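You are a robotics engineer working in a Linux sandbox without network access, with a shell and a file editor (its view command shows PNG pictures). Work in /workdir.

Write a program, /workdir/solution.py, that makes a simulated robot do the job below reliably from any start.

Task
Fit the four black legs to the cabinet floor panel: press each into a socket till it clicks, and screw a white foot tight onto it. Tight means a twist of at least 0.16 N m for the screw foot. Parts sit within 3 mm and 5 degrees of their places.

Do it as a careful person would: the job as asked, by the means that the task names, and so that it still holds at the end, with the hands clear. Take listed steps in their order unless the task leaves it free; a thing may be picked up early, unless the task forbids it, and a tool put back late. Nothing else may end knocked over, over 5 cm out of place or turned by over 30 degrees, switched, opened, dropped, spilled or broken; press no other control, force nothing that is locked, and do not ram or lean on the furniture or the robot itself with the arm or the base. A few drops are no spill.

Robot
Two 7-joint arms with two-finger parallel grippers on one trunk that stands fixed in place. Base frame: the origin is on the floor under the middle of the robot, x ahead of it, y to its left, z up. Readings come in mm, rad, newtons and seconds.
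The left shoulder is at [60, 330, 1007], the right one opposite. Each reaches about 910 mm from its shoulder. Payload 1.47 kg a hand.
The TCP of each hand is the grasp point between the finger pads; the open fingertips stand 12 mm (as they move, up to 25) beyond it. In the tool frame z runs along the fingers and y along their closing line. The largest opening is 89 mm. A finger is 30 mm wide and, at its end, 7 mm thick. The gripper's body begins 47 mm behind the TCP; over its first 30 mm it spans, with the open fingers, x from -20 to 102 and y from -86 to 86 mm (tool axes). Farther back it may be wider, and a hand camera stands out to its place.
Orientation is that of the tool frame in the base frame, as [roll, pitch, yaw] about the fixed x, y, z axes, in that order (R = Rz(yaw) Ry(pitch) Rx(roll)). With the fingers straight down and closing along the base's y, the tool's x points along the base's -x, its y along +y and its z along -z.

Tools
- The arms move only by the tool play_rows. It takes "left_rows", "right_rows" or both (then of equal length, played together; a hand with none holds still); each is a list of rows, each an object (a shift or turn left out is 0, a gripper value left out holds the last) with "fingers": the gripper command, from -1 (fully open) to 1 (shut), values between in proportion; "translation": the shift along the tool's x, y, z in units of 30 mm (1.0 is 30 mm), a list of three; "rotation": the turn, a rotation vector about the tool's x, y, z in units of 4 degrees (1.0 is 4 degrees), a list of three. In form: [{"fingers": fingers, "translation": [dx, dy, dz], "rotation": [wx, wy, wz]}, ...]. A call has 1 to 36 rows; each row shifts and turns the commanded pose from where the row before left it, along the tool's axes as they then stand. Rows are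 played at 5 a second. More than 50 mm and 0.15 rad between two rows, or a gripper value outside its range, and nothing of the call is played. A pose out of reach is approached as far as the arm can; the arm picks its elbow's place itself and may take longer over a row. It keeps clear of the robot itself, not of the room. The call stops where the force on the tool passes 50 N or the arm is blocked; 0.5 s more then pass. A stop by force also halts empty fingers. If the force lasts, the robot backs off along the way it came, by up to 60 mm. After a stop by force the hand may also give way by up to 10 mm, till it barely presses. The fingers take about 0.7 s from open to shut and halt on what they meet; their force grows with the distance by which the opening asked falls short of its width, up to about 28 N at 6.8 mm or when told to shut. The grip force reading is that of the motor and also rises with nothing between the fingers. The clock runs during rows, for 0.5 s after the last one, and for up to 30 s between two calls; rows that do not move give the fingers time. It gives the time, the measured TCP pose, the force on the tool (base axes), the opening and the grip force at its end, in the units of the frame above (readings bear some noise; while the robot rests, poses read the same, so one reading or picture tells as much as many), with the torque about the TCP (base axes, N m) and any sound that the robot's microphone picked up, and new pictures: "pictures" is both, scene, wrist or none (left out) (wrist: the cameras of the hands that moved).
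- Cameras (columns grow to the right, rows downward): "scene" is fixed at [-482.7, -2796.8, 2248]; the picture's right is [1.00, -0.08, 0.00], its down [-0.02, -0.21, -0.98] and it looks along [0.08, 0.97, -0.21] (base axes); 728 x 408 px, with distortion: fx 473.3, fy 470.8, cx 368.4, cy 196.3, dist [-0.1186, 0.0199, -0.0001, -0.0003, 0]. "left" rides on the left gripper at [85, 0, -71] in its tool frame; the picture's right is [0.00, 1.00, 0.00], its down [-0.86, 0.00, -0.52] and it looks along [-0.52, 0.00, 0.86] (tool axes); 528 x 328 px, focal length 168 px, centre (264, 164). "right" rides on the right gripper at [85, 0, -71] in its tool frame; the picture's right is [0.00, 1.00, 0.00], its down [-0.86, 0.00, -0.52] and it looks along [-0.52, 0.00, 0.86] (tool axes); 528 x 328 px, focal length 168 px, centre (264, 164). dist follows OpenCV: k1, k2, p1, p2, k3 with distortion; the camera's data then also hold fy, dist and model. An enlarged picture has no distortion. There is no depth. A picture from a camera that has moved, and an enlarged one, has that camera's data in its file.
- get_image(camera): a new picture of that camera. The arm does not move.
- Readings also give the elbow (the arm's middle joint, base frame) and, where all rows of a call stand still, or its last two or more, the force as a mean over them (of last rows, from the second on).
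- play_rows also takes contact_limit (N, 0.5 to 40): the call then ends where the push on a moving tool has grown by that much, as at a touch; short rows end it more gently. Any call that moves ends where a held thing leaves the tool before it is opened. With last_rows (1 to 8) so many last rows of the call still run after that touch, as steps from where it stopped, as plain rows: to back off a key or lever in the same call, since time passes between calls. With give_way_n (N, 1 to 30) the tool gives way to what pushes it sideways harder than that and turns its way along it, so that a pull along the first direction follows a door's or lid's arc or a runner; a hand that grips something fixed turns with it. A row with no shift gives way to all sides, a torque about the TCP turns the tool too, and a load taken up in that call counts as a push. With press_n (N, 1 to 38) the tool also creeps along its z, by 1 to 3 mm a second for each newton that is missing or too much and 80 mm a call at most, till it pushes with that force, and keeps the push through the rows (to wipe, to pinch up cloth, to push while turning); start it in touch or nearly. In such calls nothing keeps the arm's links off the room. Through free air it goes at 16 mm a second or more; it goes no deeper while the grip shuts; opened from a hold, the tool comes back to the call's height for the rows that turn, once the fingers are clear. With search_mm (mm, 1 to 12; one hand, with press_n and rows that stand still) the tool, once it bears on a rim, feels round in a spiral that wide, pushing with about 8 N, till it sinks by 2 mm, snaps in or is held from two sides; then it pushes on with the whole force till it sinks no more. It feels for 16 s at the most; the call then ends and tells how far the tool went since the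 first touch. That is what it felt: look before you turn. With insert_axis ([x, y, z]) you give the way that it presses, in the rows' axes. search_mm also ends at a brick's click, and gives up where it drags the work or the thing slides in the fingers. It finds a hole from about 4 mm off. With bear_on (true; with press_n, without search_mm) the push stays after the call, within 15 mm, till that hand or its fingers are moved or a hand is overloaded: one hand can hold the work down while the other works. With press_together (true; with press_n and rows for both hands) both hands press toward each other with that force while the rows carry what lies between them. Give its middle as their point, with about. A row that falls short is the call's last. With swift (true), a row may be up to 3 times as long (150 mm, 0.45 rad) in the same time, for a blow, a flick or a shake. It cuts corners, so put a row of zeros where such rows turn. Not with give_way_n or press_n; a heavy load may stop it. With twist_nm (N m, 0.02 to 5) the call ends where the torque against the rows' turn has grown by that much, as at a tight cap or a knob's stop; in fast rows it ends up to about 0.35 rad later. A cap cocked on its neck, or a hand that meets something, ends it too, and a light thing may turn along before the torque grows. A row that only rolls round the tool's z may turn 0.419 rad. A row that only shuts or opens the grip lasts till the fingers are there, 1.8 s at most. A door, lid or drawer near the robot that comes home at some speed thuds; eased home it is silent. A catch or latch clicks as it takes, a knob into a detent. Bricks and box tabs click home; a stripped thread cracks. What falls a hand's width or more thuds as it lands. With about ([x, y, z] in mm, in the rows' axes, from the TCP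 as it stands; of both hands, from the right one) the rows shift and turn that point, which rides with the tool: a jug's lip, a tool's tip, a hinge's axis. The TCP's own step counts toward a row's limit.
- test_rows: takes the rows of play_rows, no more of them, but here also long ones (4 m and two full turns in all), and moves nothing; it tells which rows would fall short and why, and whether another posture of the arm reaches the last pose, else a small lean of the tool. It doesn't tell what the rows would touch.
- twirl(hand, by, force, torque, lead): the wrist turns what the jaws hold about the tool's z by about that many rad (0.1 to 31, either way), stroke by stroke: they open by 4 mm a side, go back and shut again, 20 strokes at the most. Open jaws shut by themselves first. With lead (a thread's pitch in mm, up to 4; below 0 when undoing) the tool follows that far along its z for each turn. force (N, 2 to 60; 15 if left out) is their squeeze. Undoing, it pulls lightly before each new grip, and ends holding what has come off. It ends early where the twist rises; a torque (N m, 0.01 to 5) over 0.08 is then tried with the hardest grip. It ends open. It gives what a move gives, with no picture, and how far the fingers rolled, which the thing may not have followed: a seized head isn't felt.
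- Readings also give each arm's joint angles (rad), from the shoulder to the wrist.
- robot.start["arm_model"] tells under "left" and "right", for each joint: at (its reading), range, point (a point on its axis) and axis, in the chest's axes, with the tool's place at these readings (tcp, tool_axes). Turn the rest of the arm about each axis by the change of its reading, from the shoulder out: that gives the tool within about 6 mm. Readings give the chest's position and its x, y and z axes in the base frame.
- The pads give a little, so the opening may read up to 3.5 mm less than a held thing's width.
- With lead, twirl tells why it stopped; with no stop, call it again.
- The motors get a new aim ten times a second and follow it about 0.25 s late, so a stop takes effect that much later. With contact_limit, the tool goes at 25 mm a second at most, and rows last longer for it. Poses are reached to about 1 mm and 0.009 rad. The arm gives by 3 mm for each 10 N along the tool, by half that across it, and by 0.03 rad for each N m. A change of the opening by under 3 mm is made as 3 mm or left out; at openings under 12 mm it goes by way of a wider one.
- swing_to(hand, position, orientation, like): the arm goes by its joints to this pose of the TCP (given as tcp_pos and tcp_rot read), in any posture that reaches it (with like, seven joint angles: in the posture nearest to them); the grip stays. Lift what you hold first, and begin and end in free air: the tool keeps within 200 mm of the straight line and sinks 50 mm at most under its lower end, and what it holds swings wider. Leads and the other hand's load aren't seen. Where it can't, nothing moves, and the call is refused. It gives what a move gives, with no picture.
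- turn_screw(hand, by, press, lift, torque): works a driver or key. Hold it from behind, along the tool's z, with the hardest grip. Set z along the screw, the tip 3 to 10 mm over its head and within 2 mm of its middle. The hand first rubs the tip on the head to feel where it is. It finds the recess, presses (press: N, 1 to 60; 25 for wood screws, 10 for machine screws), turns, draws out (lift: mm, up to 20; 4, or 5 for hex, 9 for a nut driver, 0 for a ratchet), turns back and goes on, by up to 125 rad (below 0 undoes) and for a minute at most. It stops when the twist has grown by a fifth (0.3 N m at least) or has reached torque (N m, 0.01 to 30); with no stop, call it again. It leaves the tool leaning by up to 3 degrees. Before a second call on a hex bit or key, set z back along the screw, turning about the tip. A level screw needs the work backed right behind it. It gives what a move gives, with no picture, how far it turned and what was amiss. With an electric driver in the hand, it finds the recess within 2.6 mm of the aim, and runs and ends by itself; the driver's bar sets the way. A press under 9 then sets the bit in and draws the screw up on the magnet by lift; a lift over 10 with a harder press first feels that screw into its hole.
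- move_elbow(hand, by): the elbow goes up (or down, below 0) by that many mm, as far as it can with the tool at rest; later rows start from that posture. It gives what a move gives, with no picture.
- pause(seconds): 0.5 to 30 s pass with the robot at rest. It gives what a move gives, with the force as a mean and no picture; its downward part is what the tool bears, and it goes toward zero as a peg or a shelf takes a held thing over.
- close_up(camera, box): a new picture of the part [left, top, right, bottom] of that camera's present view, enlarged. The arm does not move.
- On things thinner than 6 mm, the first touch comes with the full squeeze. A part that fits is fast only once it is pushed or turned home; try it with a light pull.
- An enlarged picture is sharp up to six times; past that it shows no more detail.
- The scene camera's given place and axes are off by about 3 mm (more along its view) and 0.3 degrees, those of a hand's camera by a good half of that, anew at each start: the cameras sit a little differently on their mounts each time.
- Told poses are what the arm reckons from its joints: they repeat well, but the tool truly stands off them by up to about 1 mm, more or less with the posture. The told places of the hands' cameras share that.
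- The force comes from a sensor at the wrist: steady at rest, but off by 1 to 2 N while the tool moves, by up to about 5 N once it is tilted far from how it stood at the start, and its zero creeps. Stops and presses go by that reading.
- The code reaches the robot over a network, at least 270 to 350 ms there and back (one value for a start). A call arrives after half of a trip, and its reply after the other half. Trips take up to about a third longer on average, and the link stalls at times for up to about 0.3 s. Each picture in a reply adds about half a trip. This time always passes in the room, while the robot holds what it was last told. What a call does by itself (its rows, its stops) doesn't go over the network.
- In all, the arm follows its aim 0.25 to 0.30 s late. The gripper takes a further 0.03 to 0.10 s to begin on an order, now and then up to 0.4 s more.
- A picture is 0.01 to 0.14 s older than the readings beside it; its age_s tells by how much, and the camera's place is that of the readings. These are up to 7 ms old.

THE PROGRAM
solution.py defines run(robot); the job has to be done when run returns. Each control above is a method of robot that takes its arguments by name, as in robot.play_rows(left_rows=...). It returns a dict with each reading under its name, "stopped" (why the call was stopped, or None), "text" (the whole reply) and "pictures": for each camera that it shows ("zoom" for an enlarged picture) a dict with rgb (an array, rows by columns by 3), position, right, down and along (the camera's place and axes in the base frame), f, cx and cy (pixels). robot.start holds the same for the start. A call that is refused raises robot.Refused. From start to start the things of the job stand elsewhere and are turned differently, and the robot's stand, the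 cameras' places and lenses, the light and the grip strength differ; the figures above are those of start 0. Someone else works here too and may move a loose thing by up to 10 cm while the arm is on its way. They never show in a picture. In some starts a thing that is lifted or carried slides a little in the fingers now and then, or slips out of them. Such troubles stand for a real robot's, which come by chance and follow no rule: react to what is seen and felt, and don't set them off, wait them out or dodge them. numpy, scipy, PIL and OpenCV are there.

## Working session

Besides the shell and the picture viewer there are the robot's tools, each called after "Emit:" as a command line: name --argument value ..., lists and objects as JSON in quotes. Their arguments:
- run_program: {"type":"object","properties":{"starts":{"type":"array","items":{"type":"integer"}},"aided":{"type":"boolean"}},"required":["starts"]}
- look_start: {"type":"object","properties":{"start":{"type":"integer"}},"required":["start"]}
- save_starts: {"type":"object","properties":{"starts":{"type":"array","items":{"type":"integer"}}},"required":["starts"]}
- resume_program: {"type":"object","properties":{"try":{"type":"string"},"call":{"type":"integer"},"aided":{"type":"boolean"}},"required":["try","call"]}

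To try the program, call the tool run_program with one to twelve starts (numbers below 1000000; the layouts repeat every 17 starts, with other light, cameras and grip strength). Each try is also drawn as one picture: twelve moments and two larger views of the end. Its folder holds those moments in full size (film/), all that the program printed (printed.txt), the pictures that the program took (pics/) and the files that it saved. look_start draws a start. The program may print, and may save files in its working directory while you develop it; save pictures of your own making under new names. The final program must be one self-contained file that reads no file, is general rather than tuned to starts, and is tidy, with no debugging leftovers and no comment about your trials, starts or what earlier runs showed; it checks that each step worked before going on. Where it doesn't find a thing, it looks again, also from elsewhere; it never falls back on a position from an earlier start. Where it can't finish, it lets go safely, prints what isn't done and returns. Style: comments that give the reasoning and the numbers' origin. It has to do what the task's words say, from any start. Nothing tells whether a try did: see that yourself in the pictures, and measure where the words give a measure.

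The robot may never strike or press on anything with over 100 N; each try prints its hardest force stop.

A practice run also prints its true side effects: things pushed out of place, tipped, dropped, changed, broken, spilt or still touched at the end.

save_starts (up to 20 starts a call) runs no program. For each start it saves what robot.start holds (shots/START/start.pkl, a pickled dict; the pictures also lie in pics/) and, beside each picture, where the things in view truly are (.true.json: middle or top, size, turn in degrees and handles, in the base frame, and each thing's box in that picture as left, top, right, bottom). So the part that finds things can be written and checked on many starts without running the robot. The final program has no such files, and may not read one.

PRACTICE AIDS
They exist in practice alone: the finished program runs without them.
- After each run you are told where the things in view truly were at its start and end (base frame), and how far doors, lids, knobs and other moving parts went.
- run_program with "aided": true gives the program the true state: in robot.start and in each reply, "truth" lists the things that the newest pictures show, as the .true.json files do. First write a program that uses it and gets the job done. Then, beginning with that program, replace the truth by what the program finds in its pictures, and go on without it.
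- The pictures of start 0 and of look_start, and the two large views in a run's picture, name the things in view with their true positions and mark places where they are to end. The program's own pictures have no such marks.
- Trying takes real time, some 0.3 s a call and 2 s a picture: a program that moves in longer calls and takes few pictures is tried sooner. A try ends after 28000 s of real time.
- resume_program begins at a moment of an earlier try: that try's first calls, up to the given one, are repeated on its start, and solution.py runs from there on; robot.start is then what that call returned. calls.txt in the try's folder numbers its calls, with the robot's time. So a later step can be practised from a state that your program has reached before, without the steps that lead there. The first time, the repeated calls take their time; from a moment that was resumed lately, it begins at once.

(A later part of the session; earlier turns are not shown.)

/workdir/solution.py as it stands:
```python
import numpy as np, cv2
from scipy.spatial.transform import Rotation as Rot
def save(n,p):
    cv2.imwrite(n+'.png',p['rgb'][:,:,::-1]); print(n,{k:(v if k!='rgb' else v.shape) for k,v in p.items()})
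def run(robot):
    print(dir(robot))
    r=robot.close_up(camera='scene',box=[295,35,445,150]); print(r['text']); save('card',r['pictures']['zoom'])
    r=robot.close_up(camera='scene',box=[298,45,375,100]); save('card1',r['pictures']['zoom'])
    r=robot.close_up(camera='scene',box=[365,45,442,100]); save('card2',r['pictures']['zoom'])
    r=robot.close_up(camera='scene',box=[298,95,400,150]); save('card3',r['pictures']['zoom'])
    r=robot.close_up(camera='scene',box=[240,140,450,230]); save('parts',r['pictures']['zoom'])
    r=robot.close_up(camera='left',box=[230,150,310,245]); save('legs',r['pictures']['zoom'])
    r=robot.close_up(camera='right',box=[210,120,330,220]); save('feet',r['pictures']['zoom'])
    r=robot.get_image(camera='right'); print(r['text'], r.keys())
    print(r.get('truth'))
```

Emit:
run_program --starts '[2]' --aided true

```text
start 2: the program ran to its end; ended at 5 s after 8 calls; force stops 0; side effects: none; picture: runs/002_start2/film.png
truly, at the start (base frame, mm): cabinet leg middle [637.0, 177.0, 757.0], turned -139.0 degrees; cabinet leg middle [575.0, 213.0, 757.0], turned 120.0 degrees; cabinet leg middle [746.0, 180.0, 757.0], turned 40.0 degrees; cabinet leg middle [773.0, 264.0, 757.0], turned -113.0 degrees; screw foot middle [479.0, -220.0, 756.0], turned -74.0 degrees; screw foot middle [596.0, -252.0, 756.0], turned 7.0 degrees; screw foot middle [682.0, -256.0, 756.0], turned 163.0 degrees; screw foot middle [695.0, -339.0, 756.0], turned 55.0 degrees; blue pipe stub middle [580.0, 345.0, 780.0], turned -90.0 degrees; blue pipe stub middle [580.0, 395.0, 780.0], turned -90.0 degrees; red pipe stub middle [630.0, 345.0, 780.0], turned -90.0 degrees; red pipe stub middle [630.0, 395.0, 780.0], turned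 -90.0 degrees; blue pipe stub middle [580.0, 445.0, 780.0], turned -90.0 degrees; pipe block middle [605.0, 395.0, 752.0], turned -90.0 degrees; red pipe stub middle [630.0, 445.0, 780.0], turned -90.0 degrees; pressure gauge middle [700.0, 355.0, 757.0], turned -90.0 degrees
truly, at the end (base frame, mm): cabinet leg middle [637.0, 177.0, 757.0], turned -139.0 degrees; cabinet leg middle [575.0, 213.0, 757.0], turned 120.0 degrees; cabinet leg middle [746.0, 180.0, 757.0], turned 40.0 degrees; cabinet leg middle [773.0, 264.0, 757.0], turned -113.0 degrees; screw foot middle [479.0, -220.0, 756.0], turned -74.0 degrees; screw foot middle [596.0, -252.0, 756.0], turned 7.0 degrees; screw foot middle [682.0, -256.0, 756.0], turned 163.0 degrees; screw foot middle [695.0, -339.0, 756.0], turned 55.0 degrees; blue pipe stub middle [580.0, 345.0, 780.0], turned -90.0 degrees; blue pipe stub middle [580.0, 395.0, 780.0], turned -90.0 degrees; red pipe stub middle [630.0, 345.0, 780.0], turned -90.0 degrees; red pipe stub middle [630.0, 395.0, 780.0], turned -90.0 degrees; blue pipe stub middle [580.0, 445.0, 780.0], turned -90.0 degrees; pipe block middle [605.0, 395.0, 752.0], turned -90.0 degrees; red pipe stub middle [630.0, 445.0, 780.0], turned -90.0 degrees; pressure gauge middle [700.0, 355.0, 757.0], turned -90.0 degrees
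550e-01, -7.000e-04,  5.186e-01]), 'along': array([ 0.5186, -0.0011, -0.855 ]), 'f': 552.6, 'cx': 244.3, 'cy': 144.3, 'age_s': 0.031, 'rgb': (328, 528, 3)}
taken dict_keys(['stopped', 'text', 'taken', 'truth', 'pictures'])
[{'name': 'cabinet leg', 'centre': [637.0, 177.0, 757.0], 'size': [37.0, 37.0, 94.0], 'yaw': -139.0, 'tilt': 93, 'foot_top_z': [733.0, 781.0]}, {'name': 'cabinet leg', 'centre': [575.0, 213.0, 757.0], 'size': [37.0, 37.0, 94.0], 'yaw': 120.0, 'tilt': 93, 'foot_top_z': [733.0, 781.0]}, {'name': 'cabinet leg', 'centre': [746.0, 180.0, 757.0], 'size': [37.0, 37.0, 94.0], 'yaw': 40.0, 'tilt': 93, 'foot_top_z': [737.0, 778.0]}, {'name': 'cabinet leg', 'centre': [773.0, 264.0, 757.0], 'size': [37.0, 37.0, 94.0], 'yaw': -113.0, 'tilt': 93, 'foot_top_z': [737.0, 778.0]}, {'name': 'screw foot', 'centre': [479.0, -220.0, 756.0], 'size': [48.0, 48.0, 32.0], 'yaw': -74.0, 'tilt': 0, 'foot_top_z': [740.0, 772.0]}, {'name': 'screw foot', 'centre': [596.0, -252.0, 756.0], 'size': [48.0, 48.0, 32.0], 'yaw': 7.0, 'tilt': 0, 'foot_top_z': [740.0, 772.0]}, {'name': 'screw foot', 'centre': [682.0, -256.0, 756.0], 'size': [48.0, 48.0, 32.0], 'yaw': 163.0, 'tilt': 0, 'foot_top_z': [740.0, 772.0]}, {'name': 'screw foot', 'centre': [695.0, -339.0, 756.0], 'size': [48.0, 48.0, 32.0], 'yaw': 55.0, 'tilt': 0, 'foot_top_z': [740.0, 772.0]}, {'name': 'blue pipe stub', 'centre': [580.0, 345.0, 780.0], 'size': [17.0, 17.0, 71.0], 'yaw': -90.0, 'tilt': 0, 'foot_top_z': [745.0, 816.0]}, {'name': 'blue pipe stub', 'centre': [580.0, 395.0, 780.0], 'size': [17.0, 17.0, 71.0], 'yaw': -90.0, 'tilt': 0, 'foot_top_z': [745.0, 816.0]}, {'name': 'red pipe stub', 'centre': [630.0, 345.0, 780.0], 'size': [17.0, 17.0, 71.0], 'yaw': -90.0, 'tilt': 0, 'foot_top_z': [745.0, 816.0]}, {'name': 'red pipe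 stub', 'centre': [630.0, 395.0, 780.0], 'size': [17.0, 17.0, 71.0], 'yaw': -90.0, 'tilt': 0, 'foot_top_z': [745.0, 816.0]}, {'name': 'blue pipe stub', 'centre': [580.0, 445.0, 780.0], 'size': [17.0, 17.0, 71.0], 'yaw': -90.0, 'tilt': 0, 'foot_top_z': [745.0, 816.0]}, {'name': 'pipe block', 'centre': [605.0, 395.0, 752.0], 'size': [144.0, 94.0, 25.0], 'yaw': -90.0, 'tilt': 0, 'foot_top_z': [740.0, 765.0]}, {'name': 'red pipe stub', 'centre': [630.0, 445.0, 780.0], 'size': [17.0, 17.0, 71.0], 'yaw': -90.0, 'tilt': 0, 'foot_top_z': [745.0, 816.0]}, {'name': 'pressure gauge', 'centre': [700.0, 355.0, 757.0], 'size': [42.0, 42.0, 35.0], 'yaw': -90.0, 'tilt': 0, 'foot_top_z': [740.0, 775.0]}]
```

```bash
cd /workdir; ls -R runs/002_start2; head -c 2500 runs/002_start2/printed.txt; cat runs/002_start2/calls.txt
```

```text
runs/002_start2:
calls.txt
card.png
card1.png
card2.png
card3.png
feet.png
film
film.png
legs.png
parts.png
pics
printed.txt
solution.py

runs/002_start2/film:
00_0s.png
01_0s.png
02_0s.png
03_0s.png
04_0s.png
05_0s.png
06_5s.png
07_5s.png
08_5s.png
09_5s.png
10_5s.png
11_5s.png

runs/002_start2/pics:
000_left.json
000_left.png
000_right.json
000_right.png
000_scene.json
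000_scene.png
001_zoom.json
001_zoom.png
002_zoom.json
002_zoom.png
003_zoom.json
003_zoom.png
004_zoom.json
004_zoom.png
005_zoom.json
005_zoom.png
006_zoom.json
006_zoom.png
007_zoom.json
007_zoom.png
008_right.json
008_right.png
['Refused', '__class__', '__delattr__', '__dict__', '__dir__', '__doc__', '__eq__', '__firstlineno__', '__format__', '__ge__', '__getattr__', '__getattribute__', '__getstate__', '__gt__', '__hash__', '__init__', '__init_subclass__', '__le__', '__lt__', '__module__', '__ne__', '__new__', '__reduce__', '__reduce_ex__', '__repr__', '__setattr__', '__sizeof__', '__static_attributes__', '__str__', '__subclasshook__', '__weakref__', '_answer', '_n', 'start']
3.37 times; it has an f, cx and cy of its own
card {'position': array([ -25.8,   -6.5, 1501.3]), 'right': array([-0.0846, -0.9964,  0.    ]), 'down': array([-0.7702,  0.0654, -0.6345]), 'along': array([ 0.6322, -0.0537, -0.7729]), 'f': 1147.7, 'cx': 358.2, 'cy': 566.0, 'age_s': 0.043, 'rgb': (409, 728, 3)}
card1 {'position': array([ -25.8,   -6.5, 1501.3]), 'right': array([-0.0846, -0.9964,  0.    ]), 'down': array([-0.7702,  0.0654, -0.6345]), 'along': array([ 0.6322, -0.0537, -0.7729]), 'f': 2360.2, 'cx': 591.6, 'cy': 1087.2, 'age_s': 0.045, 'rgb': (409, 728, 3)}
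card2 {'position': array([ -25.8,   -6.5, 1501.3]), 'right': array([-0.0846, -0.9964,  0.    ]), 'down': array([-0.7702,  0.0654, -0.6345]), 'along': array([ 0.6322, -0.0537, -0.7729]), 'f': 2356.1, 'cx': 112.9, 'cy': 1086.1, 'age_s': 0.041, 'rgb': (409, 728, 3)}
card3 {'position': array([ -25.8,   -6.5, 1501.3]), 'right': array([-0.0846, -0.9964,  0.    ]), 'down': array([-0.7702,  0.0654, -0.6345]), 'along': array([ 0.6322, -0.0537, -0.7729]), 'f': 2394.1, 'cx': 503.0, 'cy': 732.4, 'age_s': 0.03, 'rgb': (409, 728, 3)}
parts {'position': array([ -25.8,   -6.5, 1501.3]), 'right': array([-0.0846, -0.9964,  0.    ]), 'down': array([-0.7702,  0.0654, -0.6345]), 'along': array([ 0.6322, -0.0537, -0.7729]), 'f': 1159.9, 'cx': 446.8, 'cy': 244.0, 'age_s': 0.05, 'rgb': (409, 728, 3)}
legs {'position': array([ 334. ,  194. , 1089.6]), 'right': array([1.1e-03, 1.0e+00, 2.0e-04]), 'down': array([ 0.8555, -0.0011,  0.5178]), 'along': array([ 5.178e-01, -5.000e-04, -8.555e-01]), 'f': 581.7, 'cx': 243.3, 'cy': 48.3, 'age_s': 0.018, 'rgb': (328, 528, 3)}
feet {'position': array([ 318.5, -226.6, 1149.4]), 'right': array([ 1.1e-03,  1.0e+00, -7.0e-04]), 'down': array([ 8.550e-01, -7.000e-04,  5.186e-01]), 'along': array([ 0.5186, -0.0011, -0.855 ]), 'f': 552.6, 'cx': 244.3, 'cy': 144.3, 'age_s': 0.031, 'rgb': (328, 528, 3)}
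taken dict_keys(['stopped', 'text', 'taken', 'truth', 'pictures'])
[{'name': 'cabinet leg', 'centre': [637.0, 177.0, 757.0], 'size': [37.0, 31 0.2 s close_up
2 0.8 s close_up
3 1.4 s close_up
4 2.0 s close_up
5 2.6 s close_up
6 3.3 s close_up
7 3.9 s close_up
8 4.4 s get_image
```

```bash
cd /workdir/runs/002_start2; python3 -c "
import cv2,numpy as np
r=lambda n:cv2.resize(cv2.imread(n+'.png'),(728,409))
cv2.imwrite('../../pics/m.png',np.vstack([np.hstack([r('card1'),r('card2')]),np.hstack([r('card3'),r('parts')]),np.hstack([r('legs'),r('feet')])]))"
```

```text
(no output)
```

View /workdir/pics/m.png

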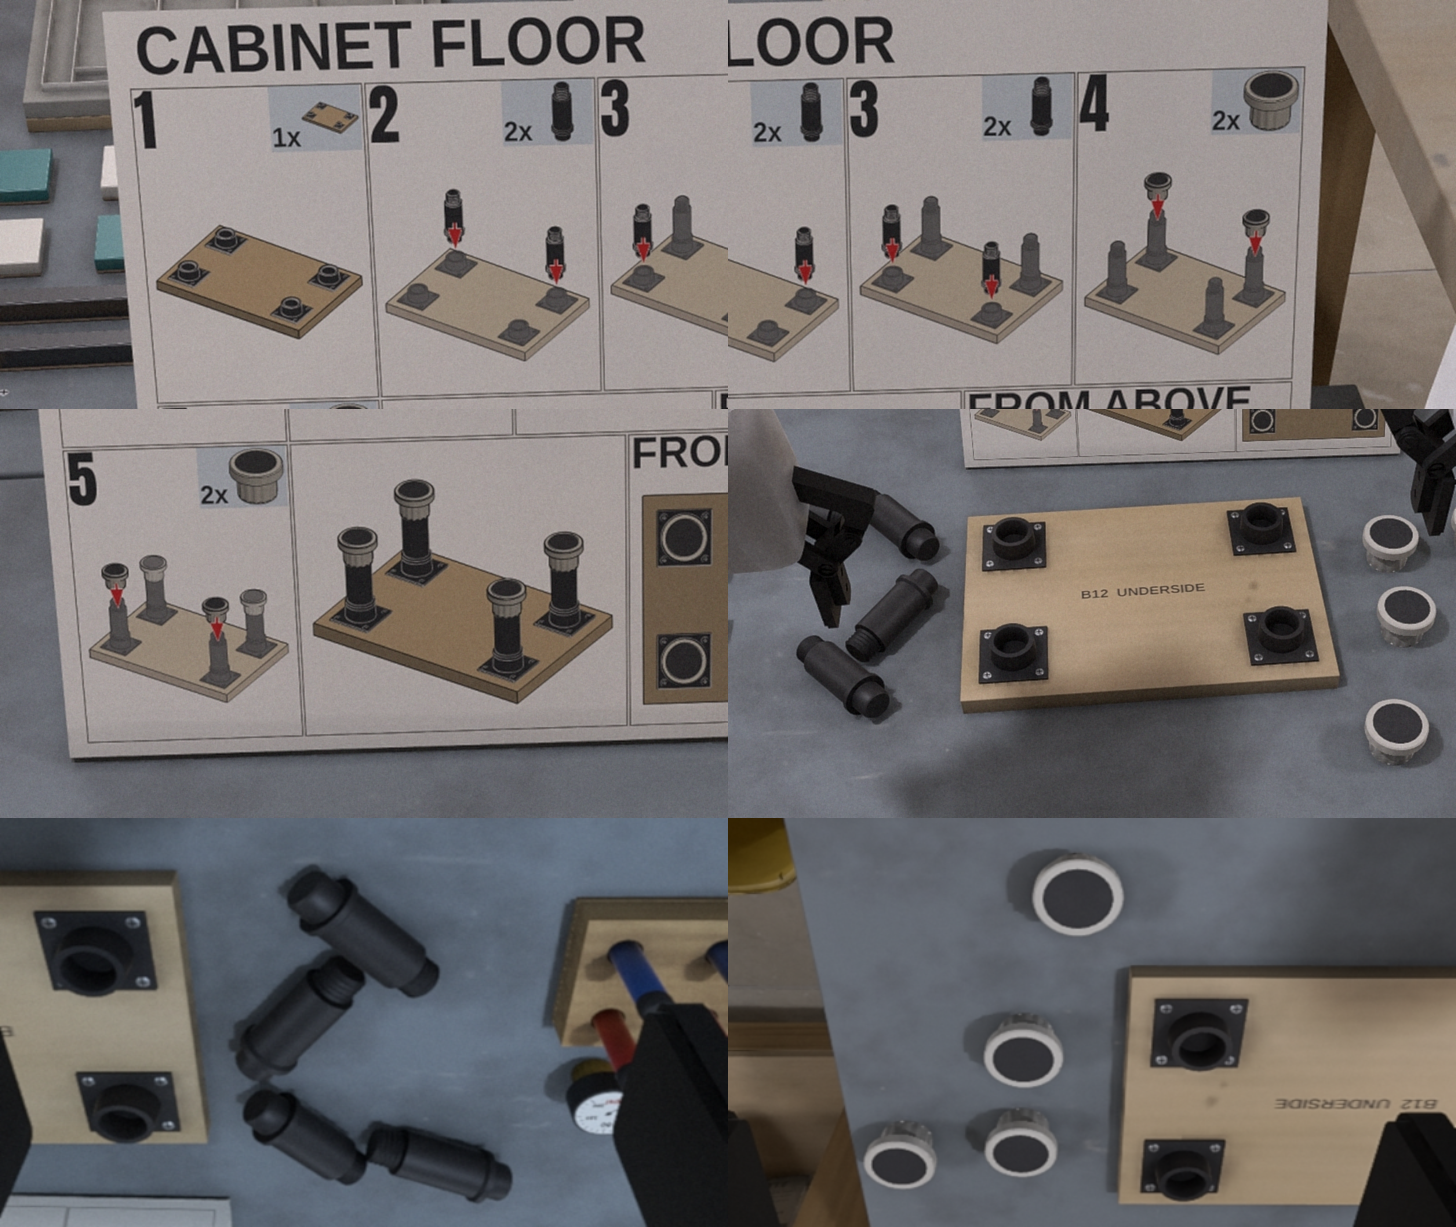

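View /workdir/runs/002_start2/film.png

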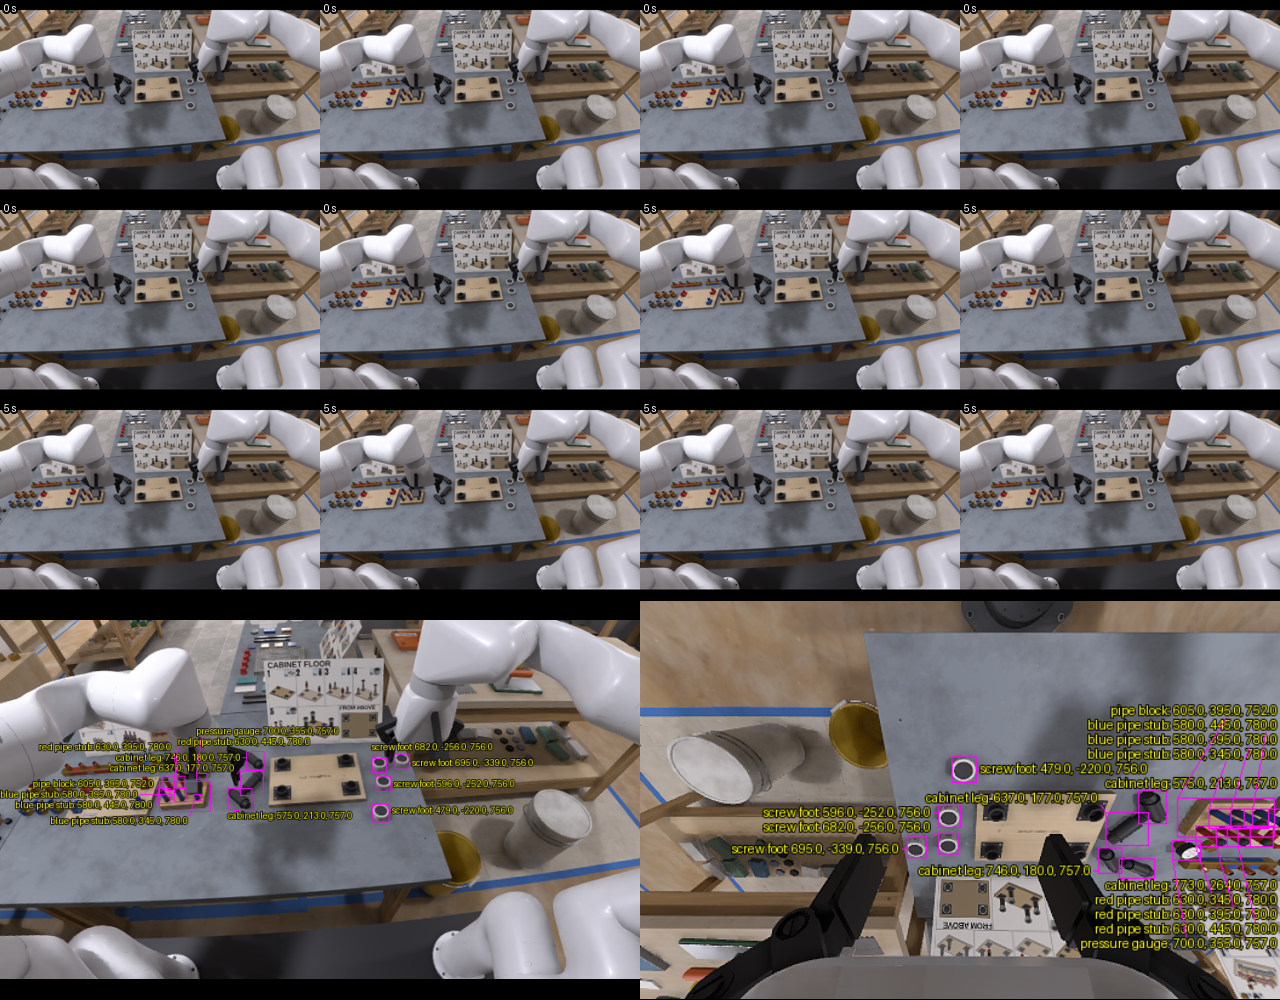

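```bash
cd /workdir; cat > kin0.py <<'E'
import pickle,numpy as np
from scipy.spatial.transform import Rotation as Rot
np.set_printoptions(precision=2,suppress=True,linewidth=150)
for s in (0,3):
  d=pickle.load(open(f'shots/{s}/start.pkl','rb'))
  for h in ('left','right'):
    m=d['arm_model'][h]
    P=np.array(m['point']);A=np.array(m['axis']);at=np.array(m['at'])
    T=np.eye(4)
    out=[]
    for i in range(7):
        out.append((T[:3,:3]@P[i]+T[:3,3],T[:3,:3]@A[i]))
        R=Rot.from_rotvec(A[i]/np.linalg.norm(A[i])*(-at[i])).as_matrix()
        S=np.eye(4);S[:3,:3]=R;S[:3,3]=P[i]-R@P[i]
        T=T@S
    print(h)
    for o in out: print(*o)
    print(T[:3,:3]@m['tcp']+T[:3,3], (T[:3,:3]@np.array(m['tool_axes']).T).T)
E
python3 kin0.py
```

```text
left
[ 60. 330.   0.] [ 0.  0. -1.]
[ 60. 330.   0.] [0. 1. 0.]
[ 60.01 329.98 292.96] [-0.  0. -1.]
[112.48 330.02 293.03] [ 0.  1. -0.]
[ 35.   330.04 635.53] [ 0. -0. -1.]
[ 35.   330.04 635.53] [ 0.  1. -0.]
[-41.   330.04 732.49] [ 0. -0. -1.]
[-40.96 330.06 882.29] [[-1.  0. -0.]
 [-0. -1.  0.]
 [-0.  0.  1.]]
right
[  60. -330.    0.] [0. 0. 1.]
[  60. -330.    0.] [0. 1. 0.]
[  60.05 -330.01  292.96] [ 0. -0.  1.]
[ 112.52 -329.95  293.01] [0. 1. 0.]
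[  35.07 -330.    635.57] [ 0. -0.  1.]
[  35.07 -330.    635.57] [-0.  1.  0.]
[ -40.87 -329.98  732.56] [ 0. -0.  1.]
[ -40.87 -329.97  882.36] [[-1.  0.  0.]
 [-0. -1. -0.]
 [ 0. -0.  1.]]
left
[ 60. 330.   0.] [ 0.  0. -1.]
[ 60. 330.   0.] [0. 1. 0.]
[ 60.04 330.04 292.98] [-0.  0. -1.]
[112.47 330.02 293.04] [0. 1. 0.]
[ 35.07 330.02 635.57] [-0.  0. -1.]
[ 35.07 330.02 635.57] [0. 1. 0.]
[-40.95 329.99 732.52] [-0.  0. -1.]
[-40.91 329.98 882.32] [[-1.  0.  0.]
 [-0. -1. -0.]
 [ 0. -0.  1.]]
right
[  60. -330.    0.] [0. 0. 1.]
[  60. -330.    0.] [-0.  1.  0.]
[  59.98 -329.97  292.96] [-0.  0.  1.]
[ 112.45 -329.96  292.98] [-0.  1. -0.]
[  34.88 -329.96  635.47] [-0. -0.  1.]
[  34.88 -329.96  635.47] [-0.  1.  0.]
[ -41.13 -330.    732.48] [-0. -0.  1.]
[ -41.08 -330.03  882.28] [[-1. -0. -0.]
 [ 0. -1. -0.]
 [-0. -0.  1.]]
```

```bash
mkdir -p /workdir/dev; cd /workdir/dev; cat > base.py <<'E'
import numpy as np, cv2, pickle
from scipy.spatial.transform import Rotation as Rot
np.set_printoptions(precision=2,suppress=True,linewidth=170)
UP=np.array([0,0,1.])
def unit(v):
    v=np.asarray(v,float); return v/np.linalg.norm(v)
def rv(v): return Rot.from_rotvec(v).as_matrix()
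def frame(z,x):
    z=unit(z); x=np.asarray(x,float); x=unit(x-z*(x@z)); return np.column_stack([x,np.cross(z,x),z])
def hd(a): return np.array([np.cos(np.radians(a)),np.sin(np.radians(a)),0.])
CAM=np.array([85,0,-71.]); CAM_R=np.column_stack([[0,1,0],unit([-.856,0,-.517]),unit([-.517,0,.856])])
class Bot:
    def __init__(s,robot):
        s.r=robot; s.last=dict(robot.start); s.n=0; s.log=[]
    def call(s,name,**kw):
        r=getattr(s.r,name)(**kw)
        for k,v in r.items():
            if k not in('pictures',): s.last[k]=v
        return r
    def pose(s,h):
        return np.array(s.last[h+'_tcp_pos'],float),Rot.from_euler('xyz',s.last[h+'_tcp_rot']).as_matrix()
    def rows(s,p0,R0,p1,R1,step=35,turn=.13,fingers=None):
        w=Rot.from_matrix(R0.T@R1).as_rotvec()
        n=int(max(1,np.ceil(np.linalg.norm(p1-p0)/step),np.ceil(np.linalg.norm(w)/turn)))
        out=[]
        for i in range(n):
            R=R0@rv(w*i/n)
            d={'translation':(R.T@(p1-p0)/n/30).tolist(),'rotation':(w/n/np.radians(4)).tolist()}
            if fingers is not None: d['fingers']=fingers
            out.append(d)
        return out
    def move(s,h,p,R=None,step=35,turn=.13,fingers=None,say=False,**kw):
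        p0,R0=s.pose(h); p=np.array(p,float)
        if R is None: R=R0
        rows=s.rows(p0,R0,p,R,step,turn,fingers)
        for i in range(0,len(rows),36):
            r=s.call('play_rows',**{h+'_rows':rows[i:i+36]},**kw)
            if r['stopped']: break
        p1,R1=s.pose(h)
        print(f"move {h} t={s.last['t']} to {p} err {p1-p} rot {np.degrees(Rot.from_matrix(R1@R.T).as_rotvec())} F {s.last[h+'_force']} w {s.last[h+'_grip_width']} q {s.last[h+'_joint angles']} stop {r['stopped']}")
        if say: s.say(r,h)
        return r
    def say(s,r,h):
        o='right' if h=='left' else 'left'
        print('   | '+' | '.join(l for l in r['text'].split('\n') if not l.startswith((o,'chest',h+'_elbow',h+'_joint'))))
    def grip(s,h,f,**kw):
        r=s.call('play_rows',**{h+'_rows':[{'fingers':f}]},**kw); s.say(r,h); return r
    def swing(s,h,p,R,like=None):
        kw={} if like is None else {'like':list(map(float,like))}
        r=s.call('swing_to',hand=h,position=list(map(float,p)),orientation=Rot.from_matrix(R).as_euler('xyz').tolist(),**kw)
        p1,R1=s.pose(h)
        print(f"swing {h} t={s.last['t']} err {p1-p} q {s.last[h+'_joint angles']} stop {r['stopped']}")
        return r
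    def keep(s,name,pic,h=None):
        pic=dict(pic)
        if h: pic['tool']=s.pose(h)
        pickle.dump(pic,open(name+'.pkl','wb')); cv2.imwrite(name+'.png',pic['rgb'][:,:,::-1]); return pic
    def pic(s,h,name):
        return s.keep(name,s.call('get_image',camera=h)['pictures'][h],h if h!='scene' else None)
    def zoom(s,h,P,size,name):
        p,R=s.pose(h); c=(R@CAM_R).T@(np.array(P)-p-R@CAM)
        u,v=264+168.5*c[0]/c[2],164+168.5*c[1]/c[2]; hh=max(164/6,168.5*size/2/c[2]); hw=hh*528/328
        box=[int(max(0,u-hw)),int(max(0,v-hh)),int(min(528,u+hw)),int(min(328,v+hh))]
        return s.keep(name,s.call('close_up',camera=h,box=box)['pictures']['zoom'],h)
    def view(s,h,P,dist,along,xdir):
        """tool pose that has the camera look along 'along' at P from dist"""
        a=unit(along); up=np.array(xdir,float); up=unit(up-a*(up@a))
        Rc=np.column_stack([np.cross(-up,a),-up,a]); R=Rc@CAM_R.T
        return np.array(P)-a*dist-R@CAM,R
E
cat > e1.py <<'E'
def run(robot):
    b=Bot(robot)
    # leg at 391,114 yaw 83 on start 1
    L=np.array([391,114,757.])
    p,R=b.view('left',L,150,[0,0,-1],[-1,0,0])
    b.move('left',p+[0,0,80],R); b.move('left',p,R,say=True)
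    b.pic('left','leg_full'); b.zoom('left',L,70,'leg_a')
    b.zoom('left',L+[0,35,0],45,'leg_b'); b.zoom('left',L-[0,35,0],45,'leg_c')
    b.move('left',p+[0,0,100],R)
    for i,S in enumerate(([580,80,770],[710,80,770])):
        p,R=b.view('left',S,170,[0.25*i,0,-1],[-1,0,0])
        b.move('left',p+[0,0,50],R); b.move('left',p,R)
        b.pic('left',f'sock_full{i}'); b.zoom('left',S,80,f'sock{i}')
    S=[580,80,770]
    p,R=b.view('left',S,230,[1,0,-.6],[-1,0,0])
    b.move('left',p+[0,0,50],R); b.zoom('left',S,80,f'sock_side')
    b.move('left',[400,300,1000],frame([0,0,-1],[-1,0,0]))
    F=np.array([463,-225,756.])
    p,R=b.view('right',F,150,[0,0,-1],[-1,0,0])
    b.move('right',p+[0,0,80],R); b.move('right',p,R)
    b.pic('right','foot_full'); b.zoom('right',F,70,'foot_a')
    R=frame([0,0,-1],[-1,0,0])
    b.move('right',p+[0,0,80],R)
    b.move('right',F+[-110,0,30],R); b.zoom('right',F,70,'foot_b')
    b.move('right',F+[-110,0,130],R)
    b.move('right',F+[0,0,130],R)
    b.move('right',F+[0,0,3],R)
    b.grip('right',1); b.pic('right','foot_grip')
    b.move('right',F+[0,0,100],R,say=True)
    b.zoom('right',F+[0,0,97],70,'foot_held')
    b.move('right',F+[0,0,4],R,say=True)
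    b.grip('right',-1)
    b.move('right',F+[0,0,200],R)
    for f in (-.5,0,.5,1): b.grip('right',f)
    b.pic('right','shut')
E
cat > mk.sh <<'E'
#!/bin/bash
cd /workdir/dev; cat "$@" > ../solution.py; python3 -m py_compile ../solution.py
E
chmod +x mk.sh; ./mk.sh base.py e1.py
```

```text
(no output)
```

Emit:
run_program --starts '[1]' --aided true

```text
start 1: the program ran to its end; ended at 51 s after 40 calls; force stops 0; side effects: none; picture: runs/003_start1/film.png
truly, at the start (base frame, mm): cabinet leg middle [776.0, 249.0, 757.0], turned -84.0 degrees; cabinet leg middle [391.0, 114.0, 757.0], turned 83.0 degrees; cabinet leg middle [609.0, 242.0, 757.0], turned 32.0 degrees; cabinet leg middle [741.0, 153.0, 757.0], turned 1.0 degrees; screw foot middle [463.0, -225.0, 756.0], turned 16.0 degrees; screw foot middle [621.0, -277.0, 756.0], turned 41.0 degrees; screw foot middle [877.0, -282.0, 756.0], turned 53.0 degrees; screw foot middle [739.0, -261.0, 756.0], turned -116.0 degrees; blue pipe stub middle [580.0, 345.0, 780.0], turned -90.0 degrees; red pipe stub middle [630.0, 345.0, 780.0], turned -90.0 degrees; blue pipe stub middle [580.0, 395.0, 780.0], turned -90.0 degrees; cabinet floor panel middle [645.0, -35.0, 759.0], turned -90.0 degrees; red pipe stub middle [630.0, 395.0, 780.0], turned -90.0 degrees; pipe block middle [605.0, 395.0, 752.0], turned -90.0 degrees; blue pipe stub middle [580.0, 445.0, 780.0], turned -90.0 degrees; pressure gauge middle [700.0, 355.0, 757.0], turned -90.0 degrees
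truly, at the end (base frame, mm): cabinet leg middle [776.0, 249.0, 757.0], turned -84.0 degrees; cabinet leg middle [391.0, 114.0, 757.0], turned 83.0 degrees; cabinet leg middle [609.0, 242.0, 757.0], turned 32.0 degrees; cabinet leg middle [741.0, 153.0, 757.0], turned 1.0 degrees; screw foot middle [464.0, -224.0, 756.0], turned 15.0 degrees; screw foot middle [621.0, -277.0, 756.0], turned 41.0 degrees; screw foot middle [877.0, -282.0, 756.0], turned 53.0 degrees; screw foot middle [739.0, -261.0, 756.0], turned -116.0 degrees; blue pipe stub middle [580.0, 345.0, 780.0], turned -90.0 degrees; blue pipe stub middle [580.0, 395.0, 780.0], turned -90.0 degrees; red pipe stub middle [630.0, 345.0, 780.0], turned -90.0 degrees; red pipe stub middle [630.0, 395.0, 780.0], turned -90.0 degrees; cabinet floor panel middle [645.0, -35.0, 759.0], turned -90.0 degrees; pipe block middle [605.0, 395.0, 752.0], turned -90.0 degrees; pressure gauge middle [700.0, 355.0, 757.0], turned -90.0 degrees; knurled bleed cap middle [700.0, 430.0, 749.0], turned -90.0 degrees
642] stop None
   | t: 38.7 | right_tcp_pos: [461.3, -226.3, 851.1] | right_tcp_rot: [-3.14, 0.002, 3.136] | right_force: [0.0, -0.2, -0.2] | right_torque: [0.03, 0.01, 0.01] | right_grip_width: 47.2 | right_grip_force: 27.6 | right joints allow a turn about the tool's z of: [6.283, -0.873]
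move right t=41.1 to [ 463. -225.  760.] err [1.6 0.6 3.2] rot [-0.09 -0.    0.09] F [-1.5, -1.5, 8.9] w 47.2 q [2.381, -0.429, -2.176, 2.402, -0.667, 0.59, -2.405] stop None
   | t: 41.1 | right_tcp_pos: [464.6, -224.4, 763.2] | right_tcp_rot: [-3.14, 0.0, -3.14] | right_force: [-1.5, -1.5, 8.9] | right_torque: [-0.02, 0.15, -0.08] | right_grip_width: 47.2 | right_grip_force: 27.7 | right joints allow a turn about the tool's z of: [5.76, -0.873]
   | t: 43.0 | right_tcp_pos: [464.2, -224.2, 763.1] | right_tcp_rot: [-3.14, 0.0, -3.136] | right_force: [0.2, 0.0, -0.3] | right_mean force: [-0.03, -0.01, -0.03] | right_torque: [0.0, 0.03, 0.01] | right_grip_width: 88.9 | right_grip_force: 0.1 | right joints allow a turn about the tool's z of: [5.76, -0.873]
move right t=45.1 to [ 463. -225.  956.] err [-1.  -1.2 -2.9] rot [ 0.32 -0.   -0.21] F [-0.1, -0.3, 0.2] w 88.9 q [1.468, -0.403, -1.11, 2.244, -0.398, 1.115, -2.564] stop None
   | t: 46.4 | right_tcp_pos: [462.2, -226.0, 953.1] | right_tcp_rot: [3.138, -0.002, 3.138] | right_force: [-0.1, 0.0, -0.3] | right_mean force: [0.05, -0.08, -0.2] | right_torque: [0.01, -0.01, 0.0] | right_grip_width: 67.0 | right_grip_force: 0.2 | right joints allow a turn about the tool's z of: [5.934, -1.047]
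   | t: 47.9 | right_tcp_pos: [462.2, -226.0, 953.1] | right_tcp_rot: [3.138, -0.002, 3.138] | right_force: [0.0, 0.0, -0.1] | right_mean force: [0.04, -0.07, -0.22] | right_torque: [0.0, 0.01, 0.0] | right_grip_width: 44.6 | right_grip_force: 0.1 | right joints allow a turn about the tool's z of: [5.934, -1.047]
   | t: 49.4 | right_tcp_pos: [462.2, -226.0, 953.1] | right_tcp_rot: [3.138, -0.002, 3.138] | right_force: [0.1, -0.1, -0.3] | right_mean force: [0.03, -0.05, -0.22] | right_torque: [0.02, 0.03, 0.01] | right_grip_width: 22.0 | right_grip_force: 0.0 | right joints allow a turn about the tool's z of: [5.934, -1.047]
   | t: 50.6 | right_tcp_pos: [462.2, -226.0, 953.1] | right_tcp_rot: [3.138, -0.002, 3.138] | right_force: [0.0, 0.0, -0.3] | right_mean force: [0.0, -0.05, -0.22] | right_torque: [0.0, 0.01, 0.01] | right_grip_width: 0.0 | right_grip_force: 22.8 | right joints allow a turn about the tool's z of: [5.934, -1.047]
```

```bash
cd /workdir; cat > mont.py <<'E'
import sys,cv2,numpy as np,os
# usage: mont.py dir cols scale names...
d,cols,sc=sys.argv[1],int(sys.argv[2]),float(sys.argv[3])
ims=[]
for n in sys.argv[4:]:
    g=1
    if n.endswith('+'): n=n[:-1]; g=.55
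    im=cv2.imread(os.path.join(d,n if n.endswith('.png') else n+'.png'))
    im=(255*(im/255.)**g).astype(np.uint8)
    im=cv2.resize(im,(int(528*sc),int(328*sc)),interpolation=cv2.INTER_AREA if sc<1 else cv2.INTER_CUBIC)
    cv2.putText(im,n,(3,12),0,.42,(0,255,255),1); ims.append(im)
while len(ims)%cols: ims.append(np.zeros_like(ims[0]))
cv2.imwrite('/workdir/pics/m.png',np.vstack([np.hstack(ims[i:i+cols]) for i in range(0,len(ims),cols)]))
E
python3 mont.py runs/003_start1 3 1 leg_full leg_a+ leg_b+ leg_c+ sock0+ sock1+ sock_side+ foot_a foot_b foot_grip foot_held shut; cut -c1-260 runs/003_start1/printed.txt | head -24
```

```text
move left t=1.7 to [427.05 114.   882.28] err [ 0.45 -0.2   0.12] rot [-0.18 -0.02 -0.04] F [0.1, -0.1, 0.8] w 88.9 q [0.623, 0.356, -0.236, 1.834, 0.278, 1.48, -2.861] stop None
move left t=3.2 to [427.05 114.   802.28] err [-0.05  1.1  -0.18] rot [-0.18 -0.02 -0.04] F [0.2, -0.2, 0.7] w 88.9 q [0.635, 0.485, -0.243, 1.899, 0.325, 1.302, -2.923] stop None
   | t: 3.2 | left_tcp_pos: [427.0, 115.1, 802.1] | left_tcp_rot: [-3.138, -0.543, 3.139] | left_force: [0.2, -0.2, 0.7] | left_torque: [0.02, -0.02, 0.0] | left_grip_width: 88.9 | left_grip_force: 0.0 | left joints allow a turn about the tool's z of: [0.175, 
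move left t=6.8 to [427.05 114.   902.28] err [-0.25 -0.9   0.12] rot [ 0.42 -0.13  0.18] F [0.0, -0.2, 0.5] w 88.9 q [0.625, 0.33, -0.234, 1.81, 0.264, 1.527, -2.836] stop None
move left t=9.0 to [616.05  80.   885.28] err [-26.65   4.6    1.02] rot [0.08 0.1  0.04] F [0.0, -0.3, 0.1] w 88.9 q [0.393, 1.145, -0.175, 0.497, 0.335, 2.021, -2.794] stop None
move left t=10.2 to [616.05  80.   835.28] err [-24.15   4.8   41.62] rot [0.08 0.15 0.04] F [-0.1, 0.0, 0.7] w 88.9 q [0.372, 1.194, -0.113, 0.431, 0.29, 2.033, -2.777] stop None
move left t=12.4 to [729.14  80.   892.08] err [-137.24    4.8   -14.78] rot [-0.04 14.19  0.1 ] F [-0.1, -0.4, 0.5] w 88.9 q [0.368, 1.192, -0.094, 0.436, 0.276, 2.03, -2.773] stop None
move left t=13.5 to [729.14  80.   842.08] err [-134.94    5.3    34.42] rot [ 0.02 13.79  0.08] F [0.1, 0.0, 0.6] w 88.9 q [0.363, 1.208, -0.089, 0.408, 0.271, 2.037, -2.772] stop None
move left t=17.2 to [491.12  80.   915.37] err [-0.42  0.    0.73] rot [-0.28 -0.17  0.17] F [0.6, 0.5, -0.3] w 88.9 q [0.866, -0.049, -0.295, 2.393, -0.649, 0.454, -2.028] stop None
move left t=20.4 to [ 400.  300. 1000.] err [ 1.2 -0.2  1.1] rot [ 0.21 -0.   -0.26] F [0.2, -0.3, 0.1] w 88.9 q [0.784, -0.555, -0.574, 2.367, -0.307, 1.271, -2.772] stop None
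move right t=22.6 to [ 499.05 -225.    881.28] err [-0.25  0.3  -0.68] rot [ 0.23  0.04 -0.16] F [0.3, -0.6, -0.9] w 88.9 q [2.536, -0.738, -2.107, 1.642, -0.38, 1.621, -2.594] stop None
move right t=24.1 to [ 499.05 -225.    801.28] err [ 0.35 -0.8  -0.18] rot [-0.23 -0.02  0.34] F [0.2, -0.2, -0.9] w 88.9 q [2.583, -0.85, -2.194, 1.7, -0.471, 1.475, -2.58] stop None
move right t=27.2 to [ 499.05 -225.    881.28] err [0.15 0.4  0.42] rot [ 0.09 -0.11  0.09] F [0.1, 0.6, -0.3] w 88.9 q [1.995, -0.319, -1.707, 2.231, -0.405, 0.906, -2.604] stop None
move right t=29.2 to [ 353. -225.  786.] err [-0.9  0.6  0.7] rot [ 0.03 -0.   -0.38] F [-0.1, -0.1, -0.1] w 88.9 q [1.44, -0.316, -1.204, 2.786, -0.588, 0.552, -2.367] stop None
move right t=31.4 to [ 353. -225.  886.] err [ 0.3 -0.5  0.4] rot [-0.09  0.17  0.09] F [-0.1, 0.0, -0.1] w 88.9 q [1.248, -0.667, -0.885, 2.67, -0.595, 1.025, -2.321] stop None
move right t=33.0 to [ 463. -225.  886.] err [ 0.5 -0.2 -0.3] rot [0.02 0.17 0.09] F [0.2, 0.1, -0.1] w 88.9 q [1.642, -0.297, -1.353, 2.347, -0.37, 0.899, -2.604] stop None
move right t=34.7 to [ 463. -225.  759.] err [-0.1  0.6  0.2] rot [-0.03 -0.    0.09] F [-0.1, 0.5, -0.2] w 88.9 q [2.377, -0.443, -2.178, 2.407, -0.693, 0.583, -2.386] stop None
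   | t: 36.7 | right_tcp_pos: [463.9, -223.9, 763.4] | right_tcp_rot: [-3.14, 0.002, -3.138] | right_force: [-3.1, -0.7, 13.5] | right_mean force: [-2.38, -0.71, 10.09] | right_torque: [-0.03, 0.17, -0.03] | right_grip_width: 47.2 | right_grip_force: 27.3 | ri
move right t=38.7 to [ 463. -225.  856.] err [-1.7 -1.3 -4.9] rot [-0.09 -0.11 -0.32] F [0.0, -0.2, -0.2] w 47.2 q [1.819, -0.218, -1.56, 2.402, -0.319, 0.768, -2.642] stop None
   | t: 38.7 | right_tcp_pos: [461.3, -226.3, 851.1] | right_tcp_rot: [-3.14, 0.002, 3.136] | right_force: [0.0, -0.2, -0.2] | right_torque: [0.03, 0.01, 0.01] | right_grip_width: 47.2 | right_grip_force: 27.6 | right joints allow a turn about the tool's z of:
move right t=41.1 to [ 463. -225.  760.] err [1.6 0.6 3.2] rot [-0.09 -0.    0.09] F [-1.5, -1.5, 8.9] w 47.2 q [2.381, -0.429, -2.176, 2.402, -0.667, 0.59, -2.405] stop None
   | t: 41.1 | right_tcp_pos: [464.6, -224.4, 763.2] | right_tcp_rot: [-3.14, 0.0, -3.14] | right_force: [-1.5, -1.5, 8.9] | right_torque: [-0.02, 0.15, -0.08] | right_grip_width: 47.2 | right_grip_force: 27.7 | right joints allow a turn about the tool's z of:
   | t: 43.0 | right_tcp_pos: [464.2, -224.2, 763.1] | right_tcp_rot: [-3.14, 0.0, -3.136] | right_force: [0.2, 0.0, -0.3] | right_mean force: [-0.03, -0.01, -0.03] | right_torque: [0.0, 0.03, 0.01] | right_grip_width: 88.9 | right_grip_force: 0.1 | right join
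move right t=45.1 to [ 463. -225.  956.] err [-1.  -1.2 -2.9] rot [ 0.32 -0.   -0.21] F [-0.1, -0.3, 0.2] w 88.9 q [1.468, -0.403, -1.11, 2.244, -0.398, 1.115, -2.564] stop None
```

View /workdir/pics/m.png

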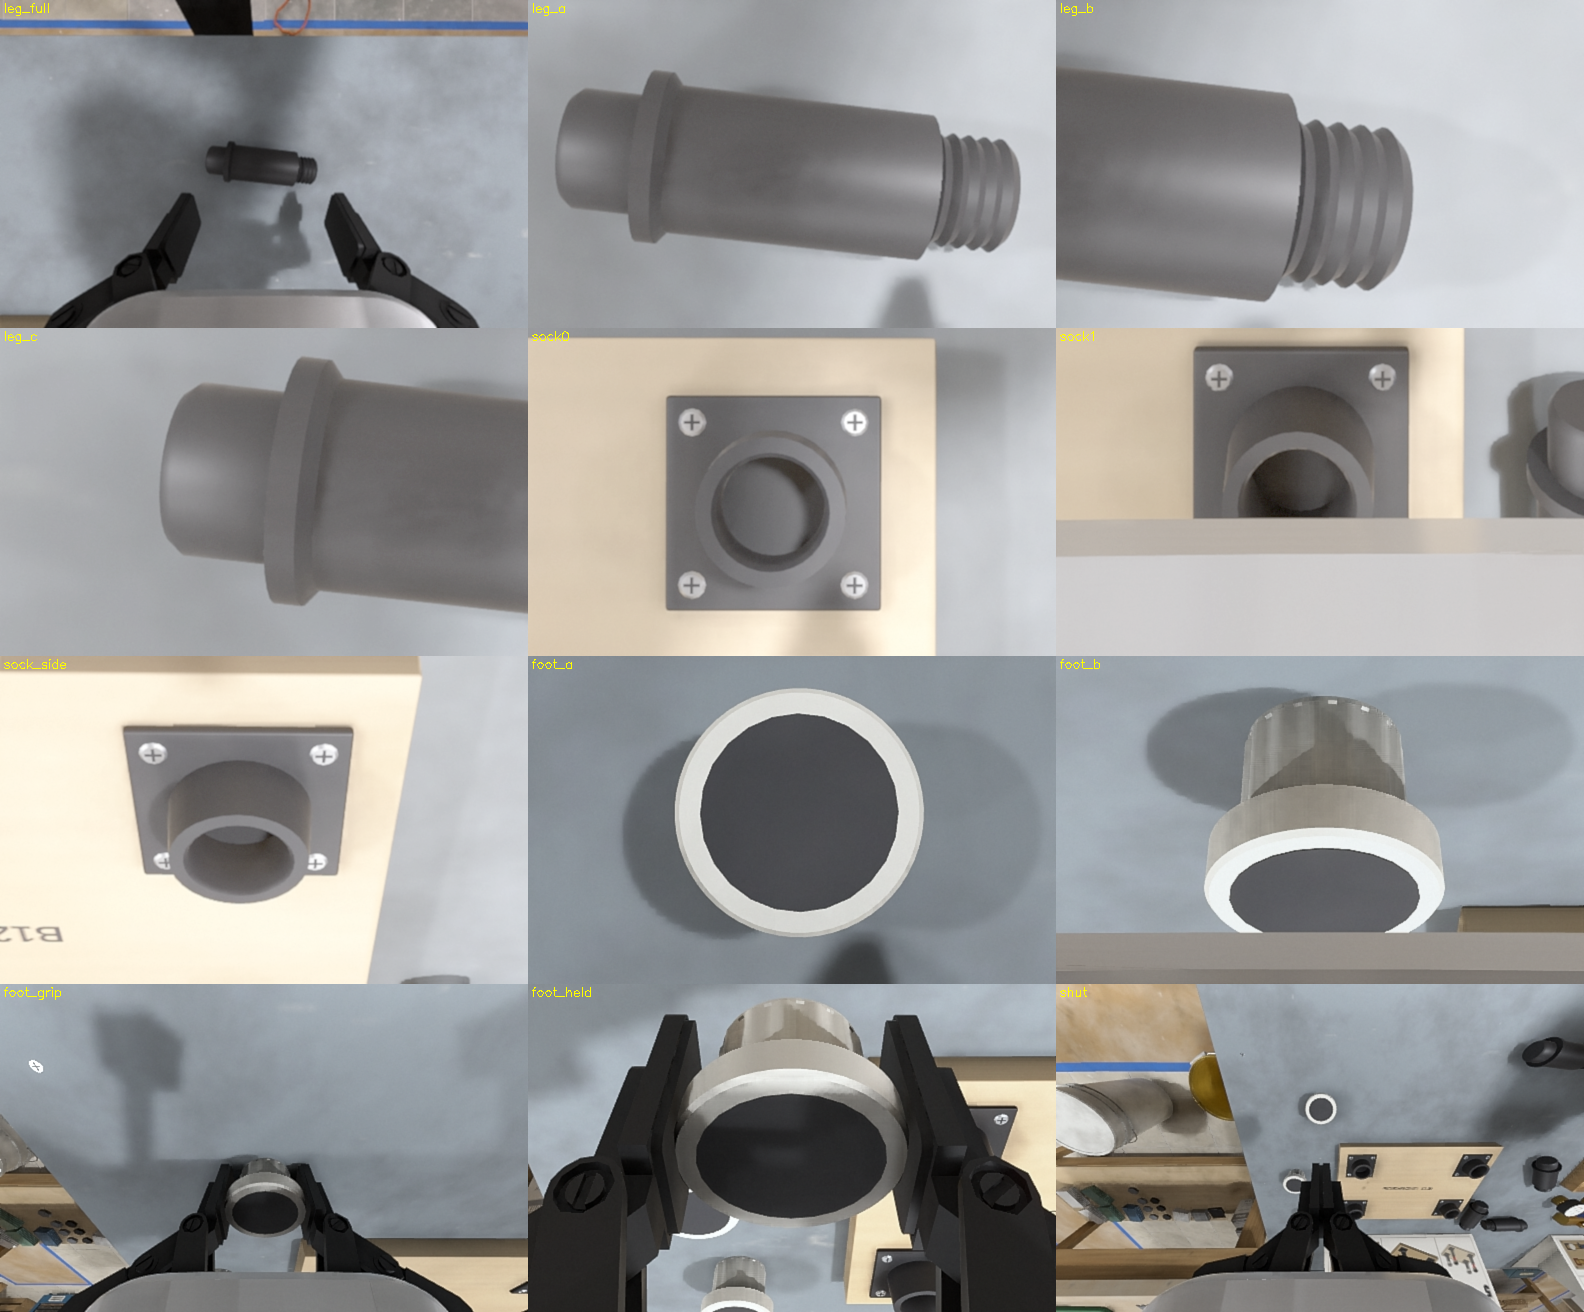

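```bash
cd /workdir; cat > meas.py <<'E'
import pickle,numpy as np,cv2
np.set_printoptions(precision=2,suppress=True,linewidth=170)
def proj(p,X):
    d=np.asarray(X)-p['position']; z=d@p['along']
    return np.stack([p['cx']+p['f']*(d@p['right'])/z,p['cy']+p['f']*(d@p['down'])/z],-1)
def rect(p,O,a,b,na,nb,sc,g=.55,grid=5):
    A,B=np.meshgrid(np.arange(-na*sc,na*sc)/sc,np.arange(-nb*sc,nb*sc)/sc)
    uv=proj(p,np.array(O)+A[...,None]*np.array(a)+B[...,None]*np.array(b)).astype(np.float32)-.5
    im=cv2.remap(p['rgb'][:,:,::-1].copy(),uv[...,0],uv[...,1],cv2.INTER_CUBIC)
    im=(255*(im/255.)**g).astype(np.uint8); o=im.copy()
    for i in range(-na,na+1):
        if i%grid==0: cv2.line(o,(int((i+na)*sc),0),(int((i+na)*sc),im.shape[0]),(0,0,255) if i%(2*grid)==0 else (0,200,0),1); cv2.putText(im,str(i),(int((i+na)*sc)+1,10),0,.35,(255,0,0))
    for i in range(-nb,nb+1):
        if i%grid==0: cv2.line(o,(0,int((i+nb)*sc)),(im.shape[1],int((i+nb)*sc)),(0,0,255) if i%(2*grid)==0 else (0,200,0),1); cv2.putText(im,str(i),(0,int((i+nb)*sc)-1),0,.35,(255,0,0))
    return cv2.addWeighted(im,.75,o,.25,0)
L=lambda d,n:pickle.load(open(f'runs/{d}/{n}.pkl','rb'))
if __name__=='__main__':
    d='003_start1'
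    y=np.radians(83); u=np.array([np.cos(y),np.sin(y),0]); v=np.array([u[1],-u[0],0])
    a=rect(L(d,'leg_a'),[391,114,757],u,v,55,25,12)
    b=np.hstack([rect(L(d,'sock0'),[580,80,z],[0,1,0],[1,0,0],33,33,10) for z in (760,778)])
    cv2.imwrite('pics/m.png',np.vstack([a,b]))
    for n in ('leg_a','sock0','sock1','sock_side','foot_a','foot_b','foot_held'):
        p=L(d,n); print(n,p['position'],p['f'],p['tool'][1].T@(p['position']-p['tool'][0]),p['tool'][1].T@p['along'])
E
python3 meas.py
```

```text
leg_a [389.3 116.2 907.1] 699.5 [ 86.53   0.75 -70.42] [-0.52  0.    0.86]
sock0 [555.2  85.7 982.5] 863.4 [ 86.2    1.07 -71.19] [-0.52  0.    0.86]
sock1 [556.6  86.3 981.3] 863.4 [ 86.06   1.1  -70.64] [-0.52  0.    0.86]
sock_side [382.   81.  938.9] 1004.7 [ 85.17   1.21 -71.28] [-0.51 -0.    0.86]
foot_a [ 462.1 -225.3  906.3] 700.4 [ 86.29   0.31 -70.8 ] [-0.52  0.    0.86]
foot_b [ 266.3 -223.8  857.2] 877.1 [ 85.8    0.08 -70.5 ] [-0.52  0.    0.86]
foot_held [ 376.2 -225.4  922.2] 484.7 [ 84.96   0.31 -71.27] [-0.52  0.    0.86]
```

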